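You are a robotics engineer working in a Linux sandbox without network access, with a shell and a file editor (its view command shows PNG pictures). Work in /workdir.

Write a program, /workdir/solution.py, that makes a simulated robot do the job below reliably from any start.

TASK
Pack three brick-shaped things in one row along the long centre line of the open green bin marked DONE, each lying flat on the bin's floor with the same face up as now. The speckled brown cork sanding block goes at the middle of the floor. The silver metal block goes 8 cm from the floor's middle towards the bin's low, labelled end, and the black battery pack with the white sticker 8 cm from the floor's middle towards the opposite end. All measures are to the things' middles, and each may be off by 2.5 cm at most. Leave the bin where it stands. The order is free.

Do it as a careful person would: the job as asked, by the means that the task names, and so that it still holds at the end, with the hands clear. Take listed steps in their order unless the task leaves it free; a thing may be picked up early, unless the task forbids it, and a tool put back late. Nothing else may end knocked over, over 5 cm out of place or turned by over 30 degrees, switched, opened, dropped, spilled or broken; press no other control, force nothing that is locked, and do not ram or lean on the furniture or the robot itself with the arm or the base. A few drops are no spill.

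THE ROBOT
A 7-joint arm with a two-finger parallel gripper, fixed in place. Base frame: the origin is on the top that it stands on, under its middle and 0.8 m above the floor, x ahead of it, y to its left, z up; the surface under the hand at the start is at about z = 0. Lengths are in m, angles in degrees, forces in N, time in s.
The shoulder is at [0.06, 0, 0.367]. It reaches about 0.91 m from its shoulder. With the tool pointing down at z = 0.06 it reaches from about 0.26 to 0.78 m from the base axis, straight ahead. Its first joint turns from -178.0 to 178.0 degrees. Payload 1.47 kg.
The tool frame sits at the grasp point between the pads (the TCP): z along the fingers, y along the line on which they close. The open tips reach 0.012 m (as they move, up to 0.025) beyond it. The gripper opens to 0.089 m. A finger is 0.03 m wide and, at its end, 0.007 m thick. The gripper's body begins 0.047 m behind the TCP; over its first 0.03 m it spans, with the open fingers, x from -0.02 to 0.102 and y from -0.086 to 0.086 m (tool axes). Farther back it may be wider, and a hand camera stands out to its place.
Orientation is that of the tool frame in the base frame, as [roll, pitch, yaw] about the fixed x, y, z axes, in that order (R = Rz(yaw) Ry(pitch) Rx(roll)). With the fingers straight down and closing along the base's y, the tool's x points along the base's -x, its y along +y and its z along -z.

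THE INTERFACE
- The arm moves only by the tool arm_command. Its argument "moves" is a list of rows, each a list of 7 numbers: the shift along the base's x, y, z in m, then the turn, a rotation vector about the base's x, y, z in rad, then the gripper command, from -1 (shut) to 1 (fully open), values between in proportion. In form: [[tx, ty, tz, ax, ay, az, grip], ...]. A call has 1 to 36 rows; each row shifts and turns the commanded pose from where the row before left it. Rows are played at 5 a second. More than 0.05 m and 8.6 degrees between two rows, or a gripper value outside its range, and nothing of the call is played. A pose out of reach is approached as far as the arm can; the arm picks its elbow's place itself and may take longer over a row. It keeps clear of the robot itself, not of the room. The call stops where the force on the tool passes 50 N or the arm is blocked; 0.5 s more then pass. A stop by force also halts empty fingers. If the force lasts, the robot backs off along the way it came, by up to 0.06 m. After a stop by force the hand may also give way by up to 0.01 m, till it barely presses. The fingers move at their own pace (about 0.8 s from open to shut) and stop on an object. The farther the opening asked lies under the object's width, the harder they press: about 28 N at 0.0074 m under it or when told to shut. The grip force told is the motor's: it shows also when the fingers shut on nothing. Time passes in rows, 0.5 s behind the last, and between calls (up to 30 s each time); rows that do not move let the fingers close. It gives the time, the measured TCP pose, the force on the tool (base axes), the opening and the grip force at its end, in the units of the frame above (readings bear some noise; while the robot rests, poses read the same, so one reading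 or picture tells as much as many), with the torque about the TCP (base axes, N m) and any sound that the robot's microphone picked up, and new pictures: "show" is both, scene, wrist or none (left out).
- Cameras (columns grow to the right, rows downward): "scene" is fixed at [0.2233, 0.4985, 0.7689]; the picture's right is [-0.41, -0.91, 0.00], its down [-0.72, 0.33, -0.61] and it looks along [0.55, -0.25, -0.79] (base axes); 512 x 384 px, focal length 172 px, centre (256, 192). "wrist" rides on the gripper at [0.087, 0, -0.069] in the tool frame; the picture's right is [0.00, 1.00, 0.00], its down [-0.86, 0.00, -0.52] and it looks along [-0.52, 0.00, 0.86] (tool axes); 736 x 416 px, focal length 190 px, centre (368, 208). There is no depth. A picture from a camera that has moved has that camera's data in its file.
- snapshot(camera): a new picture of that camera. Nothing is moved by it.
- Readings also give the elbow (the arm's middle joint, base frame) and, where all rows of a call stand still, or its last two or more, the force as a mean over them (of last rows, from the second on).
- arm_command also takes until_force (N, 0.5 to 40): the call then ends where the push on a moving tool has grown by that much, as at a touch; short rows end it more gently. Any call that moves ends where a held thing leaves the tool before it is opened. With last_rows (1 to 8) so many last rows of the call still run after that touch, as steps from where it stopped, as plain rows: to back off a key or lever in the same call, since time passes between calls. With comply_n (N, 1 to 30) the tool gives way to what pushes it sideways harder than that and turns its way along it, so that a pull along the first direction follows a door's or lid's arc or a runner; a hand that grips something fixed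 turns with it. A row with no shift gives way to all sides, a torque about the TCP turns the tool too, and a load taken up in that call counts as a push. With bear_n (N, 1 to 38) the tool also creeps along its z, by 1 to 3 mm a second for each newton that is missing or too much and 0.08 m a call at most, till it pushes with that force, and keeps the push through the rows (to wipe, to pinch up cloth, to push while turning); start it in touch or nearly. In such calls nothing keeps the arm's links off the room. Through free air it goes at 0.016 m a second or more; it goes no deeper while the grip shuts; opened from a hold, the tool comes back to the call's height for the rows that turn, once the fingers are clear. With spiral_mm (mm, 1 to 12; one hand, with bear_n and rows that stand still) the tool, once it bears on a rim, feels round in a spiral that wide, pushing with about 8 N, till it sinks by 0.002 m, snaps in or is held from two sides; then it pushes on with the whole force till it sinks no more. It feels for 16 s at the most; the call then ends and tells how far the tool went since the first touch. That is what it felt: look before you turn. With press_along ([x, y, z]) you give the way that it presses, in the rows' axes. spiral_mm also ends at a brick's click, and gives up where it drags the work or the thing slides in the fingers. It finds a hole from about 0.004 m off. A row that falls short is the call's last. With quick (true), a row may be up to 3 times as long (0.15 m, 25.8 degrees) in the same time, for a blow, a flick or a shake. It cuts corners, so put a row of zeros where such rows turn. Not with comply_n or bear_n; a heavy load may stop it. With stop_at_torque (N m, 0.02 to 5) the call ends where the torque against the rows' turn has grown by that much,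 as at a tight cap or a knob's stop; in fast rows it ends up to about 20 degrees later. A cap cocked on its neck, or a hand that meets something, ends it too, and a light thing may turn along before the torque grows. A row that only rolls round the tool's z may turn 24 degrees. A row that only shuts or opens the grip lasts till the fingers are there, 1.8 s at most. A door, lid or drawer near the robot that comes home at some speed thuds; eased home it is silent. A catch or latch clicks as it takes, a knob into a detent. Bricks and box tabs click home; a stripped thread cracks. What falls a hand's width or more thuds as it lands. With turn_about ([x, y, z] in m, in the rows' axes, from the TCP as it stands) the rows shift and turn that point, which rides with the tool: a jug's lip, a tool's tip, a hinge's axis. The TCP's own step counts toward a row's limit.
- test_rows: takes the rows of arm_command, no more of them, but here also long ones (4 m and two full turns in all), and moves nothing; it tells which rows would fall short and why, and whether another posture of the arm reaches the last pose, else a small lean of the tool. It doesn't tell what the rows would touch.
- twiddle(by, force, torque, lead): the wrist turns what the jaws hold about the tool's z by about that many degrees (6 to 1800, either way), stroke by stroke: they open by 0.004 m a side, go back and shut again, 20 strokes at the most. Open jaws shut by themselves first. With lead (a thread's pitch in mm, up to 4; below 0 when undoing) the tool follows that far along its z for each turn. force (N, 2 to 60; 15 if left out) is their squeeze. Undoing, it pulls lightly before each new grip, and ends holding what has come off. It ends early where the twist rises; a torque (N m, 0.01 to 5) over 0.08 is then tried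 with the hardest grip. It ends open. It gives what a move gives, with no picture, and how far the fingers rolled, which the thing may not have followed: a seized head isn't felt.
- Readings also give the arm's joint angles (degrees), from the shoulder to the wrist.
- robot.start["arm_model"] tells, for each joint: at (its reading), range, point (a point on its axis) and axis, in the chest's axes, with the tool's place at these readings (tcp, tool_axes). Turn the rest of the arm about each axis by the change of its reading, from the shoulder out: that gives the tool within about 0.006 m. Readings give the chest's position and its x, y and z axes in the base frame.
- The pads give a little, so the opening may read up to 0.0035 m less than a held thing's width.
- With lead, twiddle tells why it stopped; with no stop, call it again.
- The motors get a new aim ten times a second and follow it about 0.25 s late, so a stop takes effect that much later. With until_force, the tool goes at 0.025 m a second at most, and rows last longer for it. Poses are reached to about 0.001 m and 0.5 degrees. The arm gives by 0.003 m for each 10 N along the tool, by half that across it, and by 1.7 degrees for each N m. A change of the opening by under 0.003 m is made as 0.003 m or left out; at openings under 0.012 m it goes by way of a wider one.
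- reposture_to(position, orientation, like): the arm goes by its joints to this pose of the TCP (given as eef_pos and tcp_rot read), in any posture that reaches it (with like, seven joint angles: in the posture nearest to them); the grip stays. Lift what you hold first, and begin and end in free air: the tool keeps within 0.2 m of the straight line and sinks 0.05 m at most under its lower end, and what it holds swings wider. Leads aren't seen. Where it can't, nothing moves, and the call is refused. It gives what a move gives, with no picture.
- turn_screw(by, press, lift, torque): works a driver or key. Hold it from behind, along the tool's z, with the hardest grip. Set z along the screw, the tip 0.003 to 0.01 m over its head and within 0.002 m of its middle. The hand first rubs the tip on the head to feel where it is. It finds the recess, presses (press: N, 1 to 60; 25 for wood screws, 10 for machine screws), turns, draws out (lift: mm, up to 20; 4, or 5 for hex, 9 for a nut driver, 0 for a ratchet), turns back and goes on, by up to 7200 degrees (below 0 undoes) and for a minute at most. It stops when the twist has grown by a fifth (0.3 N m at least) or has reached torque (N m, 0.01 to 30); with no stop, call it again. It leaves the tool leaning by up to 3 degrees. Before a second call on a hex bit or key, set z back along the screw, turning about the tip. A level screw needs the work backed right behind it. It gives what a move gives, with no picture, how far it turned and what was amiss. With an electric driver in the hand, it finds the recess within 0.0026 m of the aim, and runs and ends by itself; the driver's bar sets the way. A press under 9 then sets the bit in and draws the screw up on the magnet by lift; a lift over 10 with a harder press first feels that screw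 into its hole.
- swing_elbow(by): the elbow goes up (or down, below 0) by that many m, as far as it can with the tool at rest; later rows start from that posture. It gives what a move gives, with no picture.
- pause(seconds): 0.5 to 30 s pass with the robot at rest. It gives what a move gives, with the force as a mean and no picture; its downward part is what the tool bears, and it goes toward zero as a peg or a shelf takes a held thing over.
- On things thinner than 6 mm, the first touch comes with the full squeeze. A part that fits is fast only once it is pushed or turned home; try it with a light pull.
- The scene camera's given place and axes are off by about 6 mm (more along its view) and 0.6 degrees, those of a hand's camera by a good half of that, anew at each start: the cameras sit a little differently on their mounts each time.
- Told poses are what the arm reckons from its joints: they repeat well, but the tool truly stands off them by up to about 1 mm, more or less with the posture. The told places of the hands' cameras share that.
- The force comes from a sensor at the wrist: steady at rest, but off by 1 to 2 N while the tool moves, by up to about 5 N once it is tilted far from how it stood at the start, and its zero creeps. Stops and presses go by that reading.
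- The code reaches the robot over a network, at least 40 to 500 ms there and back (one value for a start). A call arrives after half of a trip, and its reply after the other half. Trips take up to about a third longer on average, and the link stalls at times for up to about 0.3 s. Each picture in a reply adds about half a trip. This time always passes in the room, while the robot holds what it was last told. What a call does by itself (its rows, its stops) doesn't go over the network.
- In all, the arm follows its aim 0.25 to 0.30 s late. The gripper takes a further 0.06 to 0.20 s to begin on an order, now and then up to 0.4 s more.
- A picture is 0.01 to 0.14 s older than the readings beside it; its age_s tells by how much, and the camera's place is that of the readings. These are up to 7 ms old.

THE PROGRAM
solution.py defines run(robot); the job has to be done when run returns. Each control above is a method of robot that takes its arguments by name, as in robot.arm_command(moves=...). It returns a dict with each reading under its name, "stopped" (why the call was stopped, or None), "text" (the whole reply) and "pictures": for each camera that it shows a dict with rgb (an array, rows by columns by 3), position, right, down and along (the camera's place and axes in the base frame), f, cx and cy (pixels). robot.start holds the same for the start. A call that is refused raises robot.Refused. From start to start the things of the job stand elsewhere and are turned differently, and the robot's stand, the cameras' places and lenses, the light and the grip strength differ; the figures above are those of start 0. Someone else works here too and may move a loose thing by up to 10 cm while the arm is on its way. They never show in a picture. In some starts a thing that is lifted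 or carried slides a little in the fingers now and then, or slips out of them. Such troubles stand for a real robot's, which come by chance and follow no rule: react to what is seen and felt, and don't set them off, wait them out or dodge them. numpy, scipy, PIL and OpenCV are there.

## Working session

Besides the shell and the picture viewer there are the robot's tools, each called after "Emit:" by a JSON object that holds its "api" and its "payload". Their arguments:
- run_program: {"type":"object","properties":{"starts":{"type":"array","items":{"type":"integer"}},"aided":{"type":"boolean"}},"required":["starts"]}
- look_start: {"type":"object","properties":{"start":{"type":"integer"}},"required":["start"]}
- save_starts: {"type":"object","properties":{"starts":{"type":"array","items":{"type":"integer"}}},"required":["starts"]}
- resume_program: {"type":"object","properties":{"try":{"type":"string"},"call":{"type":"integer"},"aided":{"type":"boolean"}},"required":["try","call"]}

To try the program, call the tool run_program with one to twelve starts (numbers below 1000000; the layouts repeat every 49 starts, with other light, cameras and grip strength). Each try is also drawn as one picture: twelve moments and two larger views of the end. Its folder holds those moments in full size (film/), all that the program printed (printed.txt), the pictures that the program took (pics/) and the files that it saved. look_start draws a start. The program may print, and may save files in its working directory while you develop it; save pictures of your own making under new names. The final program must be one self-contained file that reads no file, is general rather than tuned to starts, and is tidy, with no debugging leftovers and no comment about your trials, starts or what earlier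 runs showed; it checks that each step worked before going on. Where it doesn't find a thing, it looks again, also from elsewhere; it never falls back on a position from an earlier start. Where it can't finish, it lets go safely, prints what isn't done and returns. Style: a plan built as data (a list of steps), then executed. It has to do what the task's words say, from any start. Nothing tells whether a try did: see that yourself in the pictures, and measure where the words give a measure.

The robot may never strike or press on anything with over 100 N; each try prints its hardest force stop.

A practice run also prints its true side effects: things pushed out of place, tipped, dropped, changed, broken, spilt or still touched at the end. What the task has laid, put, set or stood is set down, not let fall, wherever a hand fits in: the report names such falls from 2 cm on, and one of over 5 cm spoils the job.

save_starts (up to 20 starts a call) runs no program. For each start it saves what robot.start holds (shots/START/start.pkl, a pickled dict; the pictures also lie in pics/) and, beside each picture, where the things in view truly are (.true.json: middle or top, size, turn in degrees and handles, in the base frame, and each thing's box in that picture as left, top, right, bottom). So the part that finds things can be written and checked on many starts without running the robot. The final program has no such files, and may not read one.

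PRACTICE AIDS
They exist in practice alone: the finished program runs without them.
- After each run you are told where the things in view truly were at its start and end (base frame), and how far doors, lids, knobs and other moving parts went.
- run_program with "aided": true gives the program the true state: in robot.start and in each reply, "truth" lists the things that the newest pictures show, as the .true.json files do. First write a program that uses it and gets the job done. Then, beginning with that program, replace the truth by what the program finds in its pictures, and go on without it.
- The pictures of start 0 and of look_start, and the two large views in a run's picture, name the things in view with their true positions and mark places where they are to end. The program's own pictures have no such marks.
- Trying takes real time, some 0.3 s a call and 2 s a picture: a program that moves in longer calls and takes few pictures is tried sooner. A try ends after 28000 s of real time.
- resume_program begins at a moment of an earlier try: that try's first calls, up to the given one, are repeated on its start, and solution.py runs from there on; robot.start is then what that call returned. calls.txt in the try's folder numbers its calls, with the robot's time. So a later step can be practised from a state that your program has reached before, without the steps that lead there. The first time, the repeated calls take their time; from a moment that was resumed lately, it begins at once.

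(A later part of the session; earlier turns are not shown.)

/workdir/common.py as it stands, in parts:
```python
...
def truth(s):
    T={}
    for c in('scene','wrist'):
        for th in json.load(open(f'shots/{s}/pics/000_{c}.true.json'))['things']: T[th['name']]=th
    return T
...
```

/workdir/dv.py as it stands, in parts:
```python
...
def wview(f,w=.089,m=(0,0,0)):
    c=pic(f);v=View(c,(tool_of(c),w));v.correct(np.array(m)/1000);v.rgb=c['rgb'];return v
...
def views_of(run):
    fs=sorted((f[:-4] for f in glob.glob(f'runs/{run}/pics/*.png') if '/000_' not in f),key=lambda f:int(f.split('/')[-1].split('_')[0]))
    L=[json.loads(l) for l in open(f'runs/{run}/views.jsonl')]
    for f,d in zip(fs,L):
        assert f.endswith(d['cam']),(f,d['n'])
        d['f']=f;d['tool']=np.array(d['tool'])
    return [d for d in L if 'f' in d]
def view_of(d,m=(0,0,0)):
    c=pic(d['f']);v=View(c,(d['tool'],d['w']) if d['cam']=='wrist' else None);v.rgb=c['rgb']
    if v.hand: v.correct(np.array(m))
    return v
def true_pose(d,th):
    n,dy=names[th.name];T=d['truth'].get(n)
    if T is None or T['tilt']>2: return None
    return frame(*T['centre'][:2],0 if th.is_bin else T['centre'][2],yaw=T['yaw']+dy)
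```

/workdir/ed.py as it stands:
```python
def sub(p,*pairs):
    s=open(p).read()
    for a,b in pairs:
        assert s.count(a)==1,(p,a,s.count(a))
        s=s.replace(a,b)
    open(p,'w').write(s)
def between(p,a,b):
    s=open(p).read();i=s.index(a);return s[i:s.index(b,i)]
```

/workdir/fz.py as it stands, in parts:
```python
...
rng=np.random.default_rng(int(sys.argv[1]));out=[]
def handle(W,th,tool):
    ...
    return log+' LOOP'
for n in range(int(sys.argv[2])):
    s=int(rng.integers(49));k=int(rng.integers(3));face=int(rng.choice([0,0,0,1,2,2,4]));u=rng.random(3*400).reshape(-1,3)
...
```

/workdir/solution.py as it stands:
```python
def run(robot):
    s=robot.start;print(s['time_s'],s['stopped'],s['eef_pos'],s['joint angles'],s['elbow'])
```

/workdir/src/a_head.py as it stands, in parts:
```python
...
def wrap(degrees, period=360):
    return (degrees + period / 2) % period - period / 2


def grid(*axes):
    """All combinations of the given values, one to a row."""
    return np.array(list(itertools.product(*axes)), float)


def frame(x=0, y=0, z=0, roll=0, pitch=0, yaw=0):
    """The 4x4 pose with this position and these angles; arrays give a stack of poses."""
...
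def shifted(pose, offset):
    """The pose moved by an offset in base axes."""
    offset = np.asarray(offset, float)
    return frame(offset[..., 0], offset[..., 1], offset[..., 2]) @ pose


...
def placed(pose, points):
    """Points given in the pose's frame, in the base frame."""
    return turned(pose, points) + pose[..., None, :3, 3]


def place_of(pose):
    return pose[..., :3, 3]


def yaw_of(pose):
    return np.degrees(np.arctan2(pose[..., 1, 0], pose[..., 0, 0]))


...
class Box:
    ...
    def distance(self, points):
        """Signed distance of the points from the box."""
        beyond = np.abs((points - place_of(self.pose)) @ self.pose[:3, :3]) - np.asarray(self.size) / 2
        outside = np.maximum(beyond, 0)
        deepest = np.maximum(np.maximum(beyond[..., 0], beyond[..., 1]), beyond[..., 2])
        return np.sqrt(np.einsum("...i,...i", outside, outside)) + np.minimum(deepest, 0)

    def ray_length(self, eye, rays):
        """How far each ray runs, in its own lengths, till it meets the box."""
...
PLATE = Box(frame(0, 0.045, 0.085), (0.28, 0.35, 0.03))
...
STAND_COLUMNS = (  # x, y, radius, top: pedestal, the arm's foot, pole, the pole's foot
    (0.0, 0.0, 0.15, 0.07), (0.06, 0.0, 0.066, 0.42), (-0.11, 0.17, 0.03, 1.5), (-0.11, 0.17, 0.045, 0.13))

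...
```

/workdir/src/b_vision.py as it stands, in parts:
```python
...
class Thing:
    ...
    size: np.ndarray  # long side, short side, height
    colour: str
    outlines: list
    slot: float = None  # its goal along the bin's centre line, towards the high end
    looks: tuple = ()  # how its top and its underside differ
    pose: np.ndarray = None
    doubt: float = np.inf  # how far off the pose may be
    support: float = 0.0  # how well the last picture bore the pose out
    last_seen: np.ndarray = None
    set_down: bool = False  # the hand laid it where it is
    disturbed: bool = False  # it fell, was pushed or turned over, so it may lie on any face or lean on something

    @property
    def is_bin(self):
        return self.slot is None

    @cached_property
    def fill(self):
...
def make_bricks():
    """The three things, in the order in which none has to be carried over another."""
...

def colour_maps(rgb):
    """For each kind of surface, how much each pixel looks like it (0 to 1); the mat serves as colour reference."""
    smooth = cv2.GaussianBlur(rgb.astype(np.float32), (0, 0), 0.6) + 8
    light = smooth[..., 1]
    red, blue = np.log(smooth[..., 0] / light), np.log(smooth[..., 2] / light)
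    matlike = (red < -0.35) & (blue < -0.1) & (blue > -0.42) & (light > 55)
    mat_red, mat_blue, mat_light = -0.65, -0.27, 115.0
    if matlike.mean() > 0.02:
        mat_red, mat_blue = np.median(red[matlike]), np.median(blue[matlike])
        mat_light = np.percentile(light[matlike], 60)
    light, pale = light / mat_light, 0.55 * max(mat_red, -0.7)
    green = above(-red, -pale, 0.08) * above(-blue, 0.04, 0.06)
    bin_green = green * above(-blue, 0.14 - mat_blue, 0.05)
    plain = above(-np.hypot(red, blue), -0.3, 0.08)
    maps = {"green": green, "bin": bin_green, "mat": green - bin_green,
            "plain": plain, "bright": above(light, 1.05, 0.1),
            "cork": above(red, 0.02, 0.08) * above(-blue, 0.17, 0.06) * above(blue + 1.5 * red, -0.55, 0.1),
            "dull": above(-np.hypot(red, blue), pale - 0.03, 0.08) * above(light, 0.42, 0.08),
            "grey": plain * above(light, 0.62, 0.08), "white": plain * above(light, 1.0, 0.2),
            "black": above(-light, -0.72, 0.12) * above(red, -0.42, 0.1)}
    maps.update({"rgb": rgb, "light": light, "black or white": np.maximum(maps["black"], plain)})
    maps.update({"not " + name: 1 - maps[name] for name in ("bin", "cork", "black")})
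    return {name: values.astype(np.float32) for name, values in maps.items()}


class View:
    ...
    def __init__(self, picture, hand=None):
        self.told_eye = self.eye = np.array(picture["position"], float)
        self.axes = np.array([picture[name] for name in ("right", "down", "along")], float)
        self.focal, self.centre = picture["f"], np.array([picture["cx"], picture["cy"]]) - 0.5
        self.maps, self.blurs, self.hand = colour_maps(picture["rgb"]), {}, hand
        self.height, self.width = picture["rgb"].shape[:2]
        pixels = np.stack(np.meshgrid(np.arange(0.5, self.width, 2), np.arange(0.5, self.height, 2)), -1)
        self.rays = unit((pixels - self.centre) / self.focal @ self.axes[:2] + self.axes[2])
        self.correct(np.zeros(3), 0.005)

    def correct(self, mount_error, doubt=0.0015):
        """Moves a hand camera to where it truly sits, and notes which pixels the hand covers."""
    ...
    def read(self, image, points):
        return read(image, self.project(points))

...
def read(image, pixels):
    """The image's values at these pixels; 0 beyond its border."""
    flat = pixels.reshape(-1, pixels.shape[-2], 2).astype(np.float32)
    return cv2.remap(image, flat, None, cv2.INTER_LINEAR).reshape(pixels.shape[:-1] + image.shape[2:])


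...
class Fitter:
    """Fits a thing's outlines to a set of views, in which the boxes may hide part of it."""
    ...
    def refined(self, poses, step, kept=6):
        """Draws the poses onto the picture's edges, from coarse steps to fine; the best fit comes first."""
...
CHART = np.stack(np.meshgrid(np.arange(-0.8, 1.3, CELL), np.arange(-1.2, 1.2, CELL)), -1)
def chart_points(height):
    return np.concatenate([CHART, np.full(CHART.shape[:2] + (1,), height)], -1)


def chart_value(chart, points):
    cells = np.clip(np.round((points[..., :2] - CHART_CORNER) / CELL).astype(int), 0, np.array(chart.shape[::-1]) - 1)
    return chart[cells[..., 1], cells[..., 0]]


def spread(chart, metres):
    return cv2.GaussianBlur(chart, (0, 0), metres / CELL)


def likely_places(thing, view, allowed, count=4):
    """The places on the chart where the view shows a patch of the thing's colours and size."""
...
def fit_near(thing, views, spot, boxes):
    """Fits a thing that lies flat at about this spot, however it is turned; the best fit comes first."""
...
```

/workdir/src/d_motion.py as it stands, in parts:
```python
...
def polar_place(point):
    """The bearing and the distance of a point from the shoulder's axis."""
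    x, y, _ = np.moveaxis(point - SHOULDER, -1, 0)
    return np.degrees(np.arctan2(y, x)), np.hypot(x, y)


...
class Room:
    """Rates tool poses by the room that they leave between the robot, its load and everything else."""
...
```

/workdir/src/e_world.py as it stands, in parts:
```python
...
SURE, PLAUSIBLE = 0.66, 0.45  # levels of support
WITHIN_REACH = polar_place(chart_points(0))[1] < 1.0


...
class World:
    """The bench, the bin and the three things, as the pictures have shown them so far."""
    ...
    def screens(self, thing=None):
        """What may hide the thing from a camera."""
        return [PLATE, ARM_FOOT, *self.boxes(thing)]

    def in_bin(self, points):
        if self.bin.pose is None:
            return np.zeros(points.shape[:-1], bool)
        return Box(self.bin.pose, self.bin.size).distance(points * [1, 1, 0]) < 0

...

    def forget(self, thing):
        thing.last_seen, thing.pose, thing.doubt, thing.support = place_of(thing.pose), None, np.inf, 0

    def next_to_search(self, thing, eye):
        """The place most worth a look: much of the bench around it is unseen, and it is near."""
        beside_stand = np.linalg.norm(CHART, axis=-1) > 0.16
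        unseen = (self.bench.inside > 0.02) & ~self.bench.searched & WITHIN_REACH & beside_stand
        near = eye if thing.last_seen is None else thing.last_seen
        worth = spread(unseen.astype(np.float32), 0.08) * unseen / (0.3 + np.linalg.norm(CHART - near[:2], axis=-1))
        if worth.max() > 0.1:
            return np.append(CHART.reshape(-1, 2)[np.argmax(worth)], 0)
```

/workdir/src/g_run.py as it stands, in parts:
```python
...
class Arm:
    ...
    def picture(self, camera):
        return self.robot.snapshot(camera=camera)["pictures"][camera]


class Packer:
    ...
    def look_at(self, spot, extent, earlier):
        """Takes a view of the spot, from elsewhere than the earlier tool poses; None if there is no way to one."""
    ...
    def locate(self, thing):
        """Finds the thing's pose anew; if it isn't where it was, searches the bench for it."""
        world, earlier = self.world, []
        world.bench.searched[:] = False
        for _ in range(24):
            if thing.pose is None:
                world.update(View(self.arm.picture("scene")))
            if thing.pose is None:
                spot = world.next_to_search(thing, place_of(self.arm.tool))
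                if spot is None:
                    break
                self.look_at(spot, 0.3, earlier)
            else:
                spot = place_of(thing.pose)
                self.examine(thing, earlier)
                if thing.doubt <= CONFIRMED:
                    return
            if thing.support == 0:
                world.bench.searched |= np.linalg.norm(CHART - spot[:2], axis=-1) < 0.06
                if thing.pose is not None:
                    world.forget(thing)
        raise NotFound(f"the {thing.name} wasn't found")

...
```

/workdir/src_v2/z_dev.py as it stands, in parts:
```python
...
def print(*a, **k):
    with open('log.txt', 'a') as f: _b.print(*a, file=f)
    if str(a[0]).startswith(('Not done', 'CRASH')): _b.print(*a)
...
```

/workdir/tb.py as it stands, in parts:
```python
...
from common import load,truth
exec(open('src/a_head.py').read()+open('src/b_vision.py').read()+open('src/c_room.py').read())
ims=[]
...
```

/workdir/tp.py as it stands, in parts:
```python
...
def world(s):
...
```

View /workdir/v/a.png

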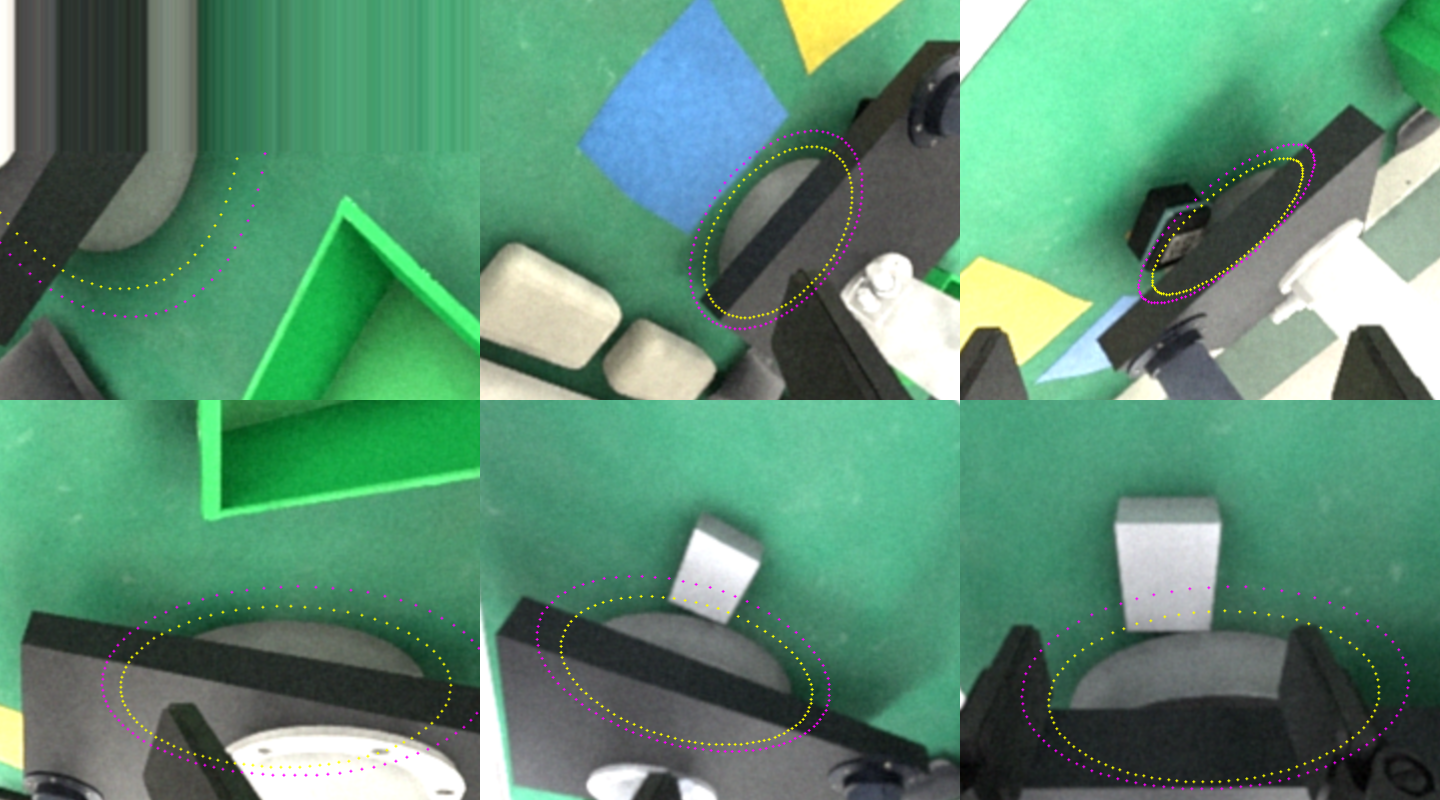

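```bash
cd /workdir && python - <<'E'
from ed import *
sub('src/a_head.py',('''(0.0, 0.0, 0.15, 0.07)''','''(0.0, 0.0, 0.116, 0.07)'''))
sub('src/b_vision.py',
('''def colour_maps(rgb):
''','''def plate_shade(eye, rays):
    """For each ray, the share of the light that reaches a low thing there; it is dim under the robot's plate."""
    spots = eye + rays * (0.03 - eye[2]) / np.minimum(rays[..., 2:], -0.01)
    beside = Box(PLATE.pose, (*PLATE.size[:2], 1)).distance(spots)
    return np.where(np.isinf(PLATE.ray_length(eye, rays)), np.interp(beside, (-0.04, 0.025), (SHADE, 1)), 1)


def colour_maps(rgb, shade):
'''),
('''    light, pale = light / mat_light, 0.55''','''    light, pale = light / (mat_light * shade), 0.55'''),
('''        self.maps, self.blurs, self.hand = colour_maps(picture["rgb"]), {}, hand
''',''),
('''        self.correct(np.zeros(3), 0.005)
''','''        shade = cv2.resize(plate_shade(self.eye, self.rays), (self.width, self.height))
        self.maps, self.blurs, self.hand = colour_maps(picture["rgb"], shade), {}, hand
        self.correct(np.zeros(3), 0.005)
'''))
E
cat > t7.py <<'E'
exec(open('dv.py').read())
flat=Box(frame(0,.045,0),(.28,.35,1));cases=[]
for run in sorted(r[5:] for r in glob.glob('runs/0[12]*') if 12<=int(r[5:8])<26):
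    try: D=views_of(run)
    except: continue
    for d in D:
        if d['cam']!='wrist' or d['held']: continue
        for k,th in enumerate(make_bricks()):
            p=true_pose(d,th)
            if p is not None and flat.distance(place_of(p))<.06 and np.linalg.norm(d['pos']-place_of(p))<.4: cases.append((run,d,k,p))
print(len(cases));R=[]
for SHADE in(1,.45,.33):
    r=[]
    for run,d,k,p in cases:
        W=World();th=W.bricks[k];f=Fitter(th,[view_of(d)],place_of(p),W.screens(th)).refined(p[None],.002)[0];r.append((f.support,f.in_sight,1000*np.linalg.norm(place_of(f.pose-p))))
    R.append(r)
    W=World();th=W.bricks[0];true=frame(-.032,.184,.0225,yaw=125+90)
    for n in('020','026','164','396'):
        v=wview(f'runs/026_start152/pics/{n}_wrist');f=fit_near(th,[v],place_of(true),W.screens(th))[0]
        print(SHADE,n,np.round(place_of(f.pose),3),round(yaw_of(f.pose)),'%.2f %.2f %.4f'%(f.support,f.in_sight,f.doubt),[tuple(x) for x in likely_places(th,v,np.linalg.norm(CHART-true[:2,3],axis=-1)<.2).round(2).tolist()])
R=np.array(R)
for i,(run,d,k,p) in enumerate(cases):
    if np.ptp(R[:,i,0])>.04 and R[0,i,1]>.3: print(run,d['n'],k,'%.3f'%flat.distance(place_of(p)),R[:,i,0],'%.2f'%R[0,i,1],R[:,i,2])
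E
OMP_NUM_THREADS=1 python t7.py
```

```text
85
1 020 [-0.019  0.181  0.022] 120 0.16 0.74 0.0059 []
1 026 [-0.029  0.181  0.022] 35 0.88 0.30 0.0086 []
1 164 [-0.03   0.19   0.022] 34 0.10 0.94 0.0087 []
1 396 [-0.027  0.19   0.022] 34 0.10 0.92 0.0080 []
0.45 020 [-0.035  0.183  0.022] 35 0.59 0.82 0.0055 [(-0.03, 0.19)]
0.45 026 [-0.028  0.181  0.022] 35 0.84 0.30 0.0090 []
0.45 164 [-0.03   0.19   0.022] 33 0.55 0.94 0.0079 [(-0.03, 0.2)]
0.45 396 [-0.027  0.189  0.022] 33 0.49 0.91 0.0067 [(-0.03, 0.2)]
0.33 020 [-0.035  0.182  0.022] 34 0.81 0.81 0.0050 [(-0.03, 0.19)]
0.33 026 [-0.011  0.178  0.022] 126 0.77 0.28 0.0123 []
0.33 164 [-0.03   0.189  0.022] 33 0.70 0.94 0.0073 [(-0.03, 0.2), (0.03, 0.18)]
0.33 396 [-0.028  0.189  0.022] 34 0.69 0.91 0.0069 [(-0.02, 0.2)]
015_start1 3 0 0.031 [0.835 0.761 0.759] 1.00 [2.884 2.786 2.769]
021_start86 4 0 0.006 [0.726 0.841 0.842] 0.67 [3.534 3.415 3.406]
021_start86 5 0 0.006 [0.523 0.611 0.603] 1.00 [2.793 2.746 2.712]
021_start97 3 0 0.009 [0.688 0.813 0.816] 0.91 [3.054 3.269 3.197]
021_start97 4 0 0.009 [0.711 0.908 0.923] 0.81 [2.904 3.088 3.018]
021_start97 5 0 0.009 [0.554 0.695 0.696] 1.00 [2.647 2.866 2.824]
```

```bash
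cd /workdir && python - <<'E'
from ed import *
sub('src/b_vision.py',('(SHADE, 1)','(0.33, 1)'),
('''    last_seen: np.ndarray = None
''','''    last_seen: np.ndarray = None  # where it lay when the latest search for it began
'''))
sub('src/e_world.py',
('''WITHIN_REACH = polar_place(chart_points(0))[1] < 1.0
''','''WITHIN_REACH = (polar_place(chart_points(0))[1] < 1.0) & (np.linalg.norm(CHART, axis=-1) > 0.135)
'''),
('''    def forget(self, thing):
        thing.last_seen, thing.pose, thing.doubt, thing.support = place_of(thing.pose), None, np.inf, 0

''',''),
(open('src/e_world.py').read()[open('src/e_world.py').read().index('    def next_to_search'):],
'''    def next_to_search(self, thing, eye):
        """The unseen place most worth a look, and its extent: nooks near the thing's last place, then wide areas."""
        bench = self.bench
        from_wall = bench.wall_offset - CHART @ bench.wall_normal[:2]
        unseen = (bench.inside > 0.02) & ~bench.searched & WITHIN_REACH & (from_wall > 0.2)
        away = np.linalg.norm(CHART - (eye if thing.last_seen is None else thing.last_seen)[:2], axis=-1)
        nooks = unseen & (away < 0.14) & (thing.last_seen is not None)
        for cells, extent, least in ((nooks, 0.1, 0.8), (unseen, 0.3, 0.1)):
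            worth = spread(cells.astype(np.float32), extent / 4) * cells / (0.3 + away)
            if worth.max() > least:
                return np.append(CHART.reshape(-1, 2)[np.argmax(worth)], 0), extent
        return None, 0
'''))
sub('src/g_run.py',
('''        world.bench.searched[:] = False
''','''        world.bench.searched[:] = False
        if thing.pose is not None:
            thing.last_seen = place_of(thing.pose)
'''),
('''                spot = world.next_to_search(''','''                spot, extent = world.next_to_search('''),
('''self.look_at(spot, 0.3, earlier)''','''self.look_at(spot, extent, earlier)'''),
('''                if thing.pose is not None:
                    world.forget(thing)
''','''                thing.pose, thing.doubt = None, np.inf
'''))
E
cat fz2.py | head -30; cat > fz3.py <<'E'
# fuzz: a person moves a thing by up to 10 cm. fz3.py seed count [plate]
src=open('fz.py').read();args=sys_argv=__import__('sys').argv;mode=args[3] if len(args)>3 else '';only=args[4:];del args[3:]
exec(src[:src.index("for n in range(int(sys.argv[2]))")])
flat=Box(frame(0,.045,0),(.28,.35,1));cache={};n=0
import copy
while n<int(sys.argv[2]):
    s=int(rng.integers(49));k=int(rng.integers(3));a,r,y=rng.random(3)
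    T=truth(s);name=names[make_bricks()[k].name][0]
    if name not in T: continue
    off=(.04+.06*r)*np.array([np.cos(a*6.283),np.sin(a*6.283),0])
    if mode=='plate' and flat.distance(np.array(T[name]['centre'])+off)>.015: continue
    if s not in cache: cache[s]=world(s)
    W,tool=copy.deepcopy(cache[s]);th=W.bricks[k]
    if any(o.pose is None for o in W.things): continue
    pose=shifted(th.pose,off)@frame(yaw=(y-.5)*30);pts=placed(pose,grid(*[np.linspace(-.5,.5,7)]*3)*th.size)
    R=Room(W,without=th)
    if R.gap(pts,0)<.008 or W.in_bin(place_of(pose)) or chart_value(W.bench.inside,place_of(pose))<.04 or chart_value(W.bench.clutter_gap,pts).min()<.005: continue
    for o in W.bricks[:k]: o.pose=W.bin.pose@frame(o.slot*1.06,0,.004+o.size[2]/2,yaw=90)
    n+=1
    if only and str(n) not in only: continue
    if only: sys.argv.append('v')
    th.pose=pose;t0=time.time();res=handle(W,th,tool);out.append(res)
    if 'ok' not in res or mode=='plate' or only: print(n,s,th.name[:3],place_of(pose)[:2],round(wrap(yaw_of(pose),180)),'R%.2f'%polar_place(place_of(pose))[1],'plate %.0f/%.0f'%(1000*flat.distance(place_of(pose)),1000*flat.distance(pts).max()),res,'%.0fs'%(time.time()-t0),flush=True)
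print(sum('ok' in r for r in out),'of',len(out))
E
export OMP_NUM_THREADS=1; (timeout 560 python fz3.py 1 40 plate > v/fa.txt 2>&1 & timeout 560 python fz3.py 2 130 any > v/fb.txt 2>&1; wait); cat v/fa.txt v/fb.txt
```

```text
# which (thing, face, yaw, radius) on free mat can be turned over
exec(open('tp.py').read().split("if __name__")[0])
W,tool=world(3)
for k in range(3):
  th=W.bricks[k]
  for o in W.bricks: o.pose=None
  for face in (1,2,4):
    o=''
    for yaw in range(0,180,30):
        th.pose=resting_poses(th,np.array([.5,-.3,0]),np.array([yaw-34]))[face]
        o+=' %4.0f'%Planner(W,th,tool).picks().cost
    print(th.name[:3],face,o,flush=True)
1 35 bat [0.065 0.234] -73 R0.23 plate 14/57  drag pick5 ok 4s
2 2 bat [0.13  0.203] 77 R0.21 plate -10/27  drag pick1 ok 4s
3 35 bat [0.022 0.208] -54 R0.21 plate -12/33  drag pick5 ok 4s
4 1 bat [0.073 0.184] -80 R0.18 plate -36/5  drag pick2 ok 4s
5 7 sil [ 0.105 -0.143] -40 R0.15 plate 13/52  drag pick5 ok 4s
6 22 bat [0.099 0.216] 88 R0.22 plate -4/34  drag pick1 ok 4s
7 46 bat [0.092 0.201] -82 R0.20 plate -19/22  drag pick1 ok 4s
8 25 cor [-0.01   0.215] -57 R0.23 plate -5/58  drag pick1 ok 3s
9 11 cor [ 0.109 -0.144] -58 R0.15 plate 14/78  pick9 ok 2s
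10 2 bat [0.13  0.209] 63 R0.22 plate -10/34  drag pick1 ok 4s
11 2 bat [0.107 0.226] 68 R0.23 plate 6/51  drag pick1 ok 4s
12 35 bat [0.049 0.223] -59 R0.22 plate 3/48  drag pick5 ok 4s
13 5 bat [0.054 0.188] 28 R0.19 plate -32/7  push push push push push push push LOOP 27s
14 39 bat [0.123 0.111] -16 R0.13 plate -17/26  drag pick4 ok 4s
15 5 bat [0.046 0.224] 29 R0.22 plate 4/44  drag pick1 ok 4s
16 19 bat [0.147 0.182] 17 R0.20 plate 7/50  drag pick1 ok 4s
17 19 bat [0.136 0.167] 33 R0.18 plate -4/41  drag pick1 ok 4s
18 16 cor [ 0.147 -0.128] 7 R0.15 plate 7/69  drag pick5 ok 4s
19 22 bat [0.107 0.225] -79 R0.23 plate 5/47  drag pick1 ok 4s
20 2 bat [0.049 0.211] 71 R0.21 plate -9/34  drag pick1 ok 4s
21 5 bat [-0.012  0.232] 40 R0.24 plate 12/55  drag pick1 ok 4s
22 46 bat [0.116 0.216] 79 R0.22 plate -4/37  pick7 ok 2s
23 25 cor [0.031 0.223] -37 R0.22 plate 3/60  drag pick1 ok 3s
24 1 bat [0.078 0.188] -65 R0.19 plate -32/12  drag pick2 ok 4s
25 19 bat [0.123 0.201] 27 R0.21 plate -17/28  drag pick1 ok 5s
26 1 bat [0.124 0.156] -80 R0.17 plate -16/16  pick8 ok 2s
27 2 bat [0.14  0.226] 65 R0.24 plate 6/50  drag pick1 ok 4s
28 22 bat [0.089 0.232] -77 R0.23 plate 12/55  drag pick1 ok 4s
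29 22 bat [0.103 0.235] -70 R0.24 plate 15/58  drag pick1 ok 4s
30 2 bat [0.022 0.227] 77 R0.23 plate 7/49  drag pick1 ok 4s
31 22 bat [0.112 0.197] 83 R0.20 plate -23/17  drag pick1 ok 4s
32 46 bat [0.117 0.218] -73 R0.23 plate -2/41  pick5 ok 1s
33 1 bat [0.105 0.162] -83 R0.17 plate -35/-5  drag pick2 ok 4s
34 5 bat [0.094 0.232] 42 R0.23 plate 12/55  drag pick1 ok 4s
35 5 bat [0.085 0.219] 35 R0.22 plate -1/41  drag pick1 ok 4s
36 1 bat [0.118 0.22 ] -81 R0.23 plate -0/41  pick7 ok 2s
37 1 bat [0.11  0.225] -62 R0.23 plate 5/50  pick7 ok 2s
38 5 bat [0.008 0.23 ] 49 R0.24 plate 10/55  drag pick1 ok 4s
39 35 bat [0.064 0.188] -72 R0.19 plate -32/12  drag pick5 ok 4s
40 2 bat [0.106 0.231] 54 R0.24 plate 11/56  drag pick1 ok 4s
39 of 40
68 0 sil [0.913 0.295] -11 R0.90 plate 776/816  push push push push push push push LOOP 14s
71 35 bat [-0.029  0.183] -67 R0.20 plate -37/8  push push push push push push push LOOP 22s
101 0 sil [0.897 0.271] -9 R0.88 plate 759/798  push push push push push push push LOOP 18s
127 of 130
```

```bash
cd /workdir; ls; cat build.sh; wc -l src/*.py
```

```text
build.sh
calib.py
common.py
crop.py
dv.py
ed.py
ev1.py
ev2.py
ev2b.py
ev2c.py
final_v1.py
fz.py
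fz2.py
fz3.py
kin.py
lg.sh
m2.py
mont.py
pics
probe.py
res.py
runs
shots
solution.py
sp.py
sp2.py
src
src_v1
src_v2
start0
summ.py
t.py
t2.py
t3.py
t4.py
t5.py
t6.py
t7.py
tb.py
tp.py
tr.py
tv.py
tv2.py
v
#!/bin/bash
# build.sh [dev|quiet]
cd /workdir
python - "$1" <<'PY'
import sys
parts=[open(f'src/{n}.py').read().strip('\n') for n in('a_head','b_vision','c_room','d_motion','e_world','f_plans','g_run')]
s='\n\n\n'.join(parts)+'\n'
if sys.argv[1]: s+=open('src/z_dev.py').read().replace('VERBOSE_FLAG',str(sys.argv[1]=='dev'))
open('solution.py','w').write(s)
PY
python -c "import ast;ast.parse(open('/workdir/solution.py').read())"; wc -l solution.py
  140 src/a_head.py
  455 src/b_vision.py
   57 src/c_room.py
  200 src/d_motion.py
  122 src/e_world.py
  356 src/f_plans.py
  400 src/g_run.py
   84 src/z_dev.py
 1814 total
```

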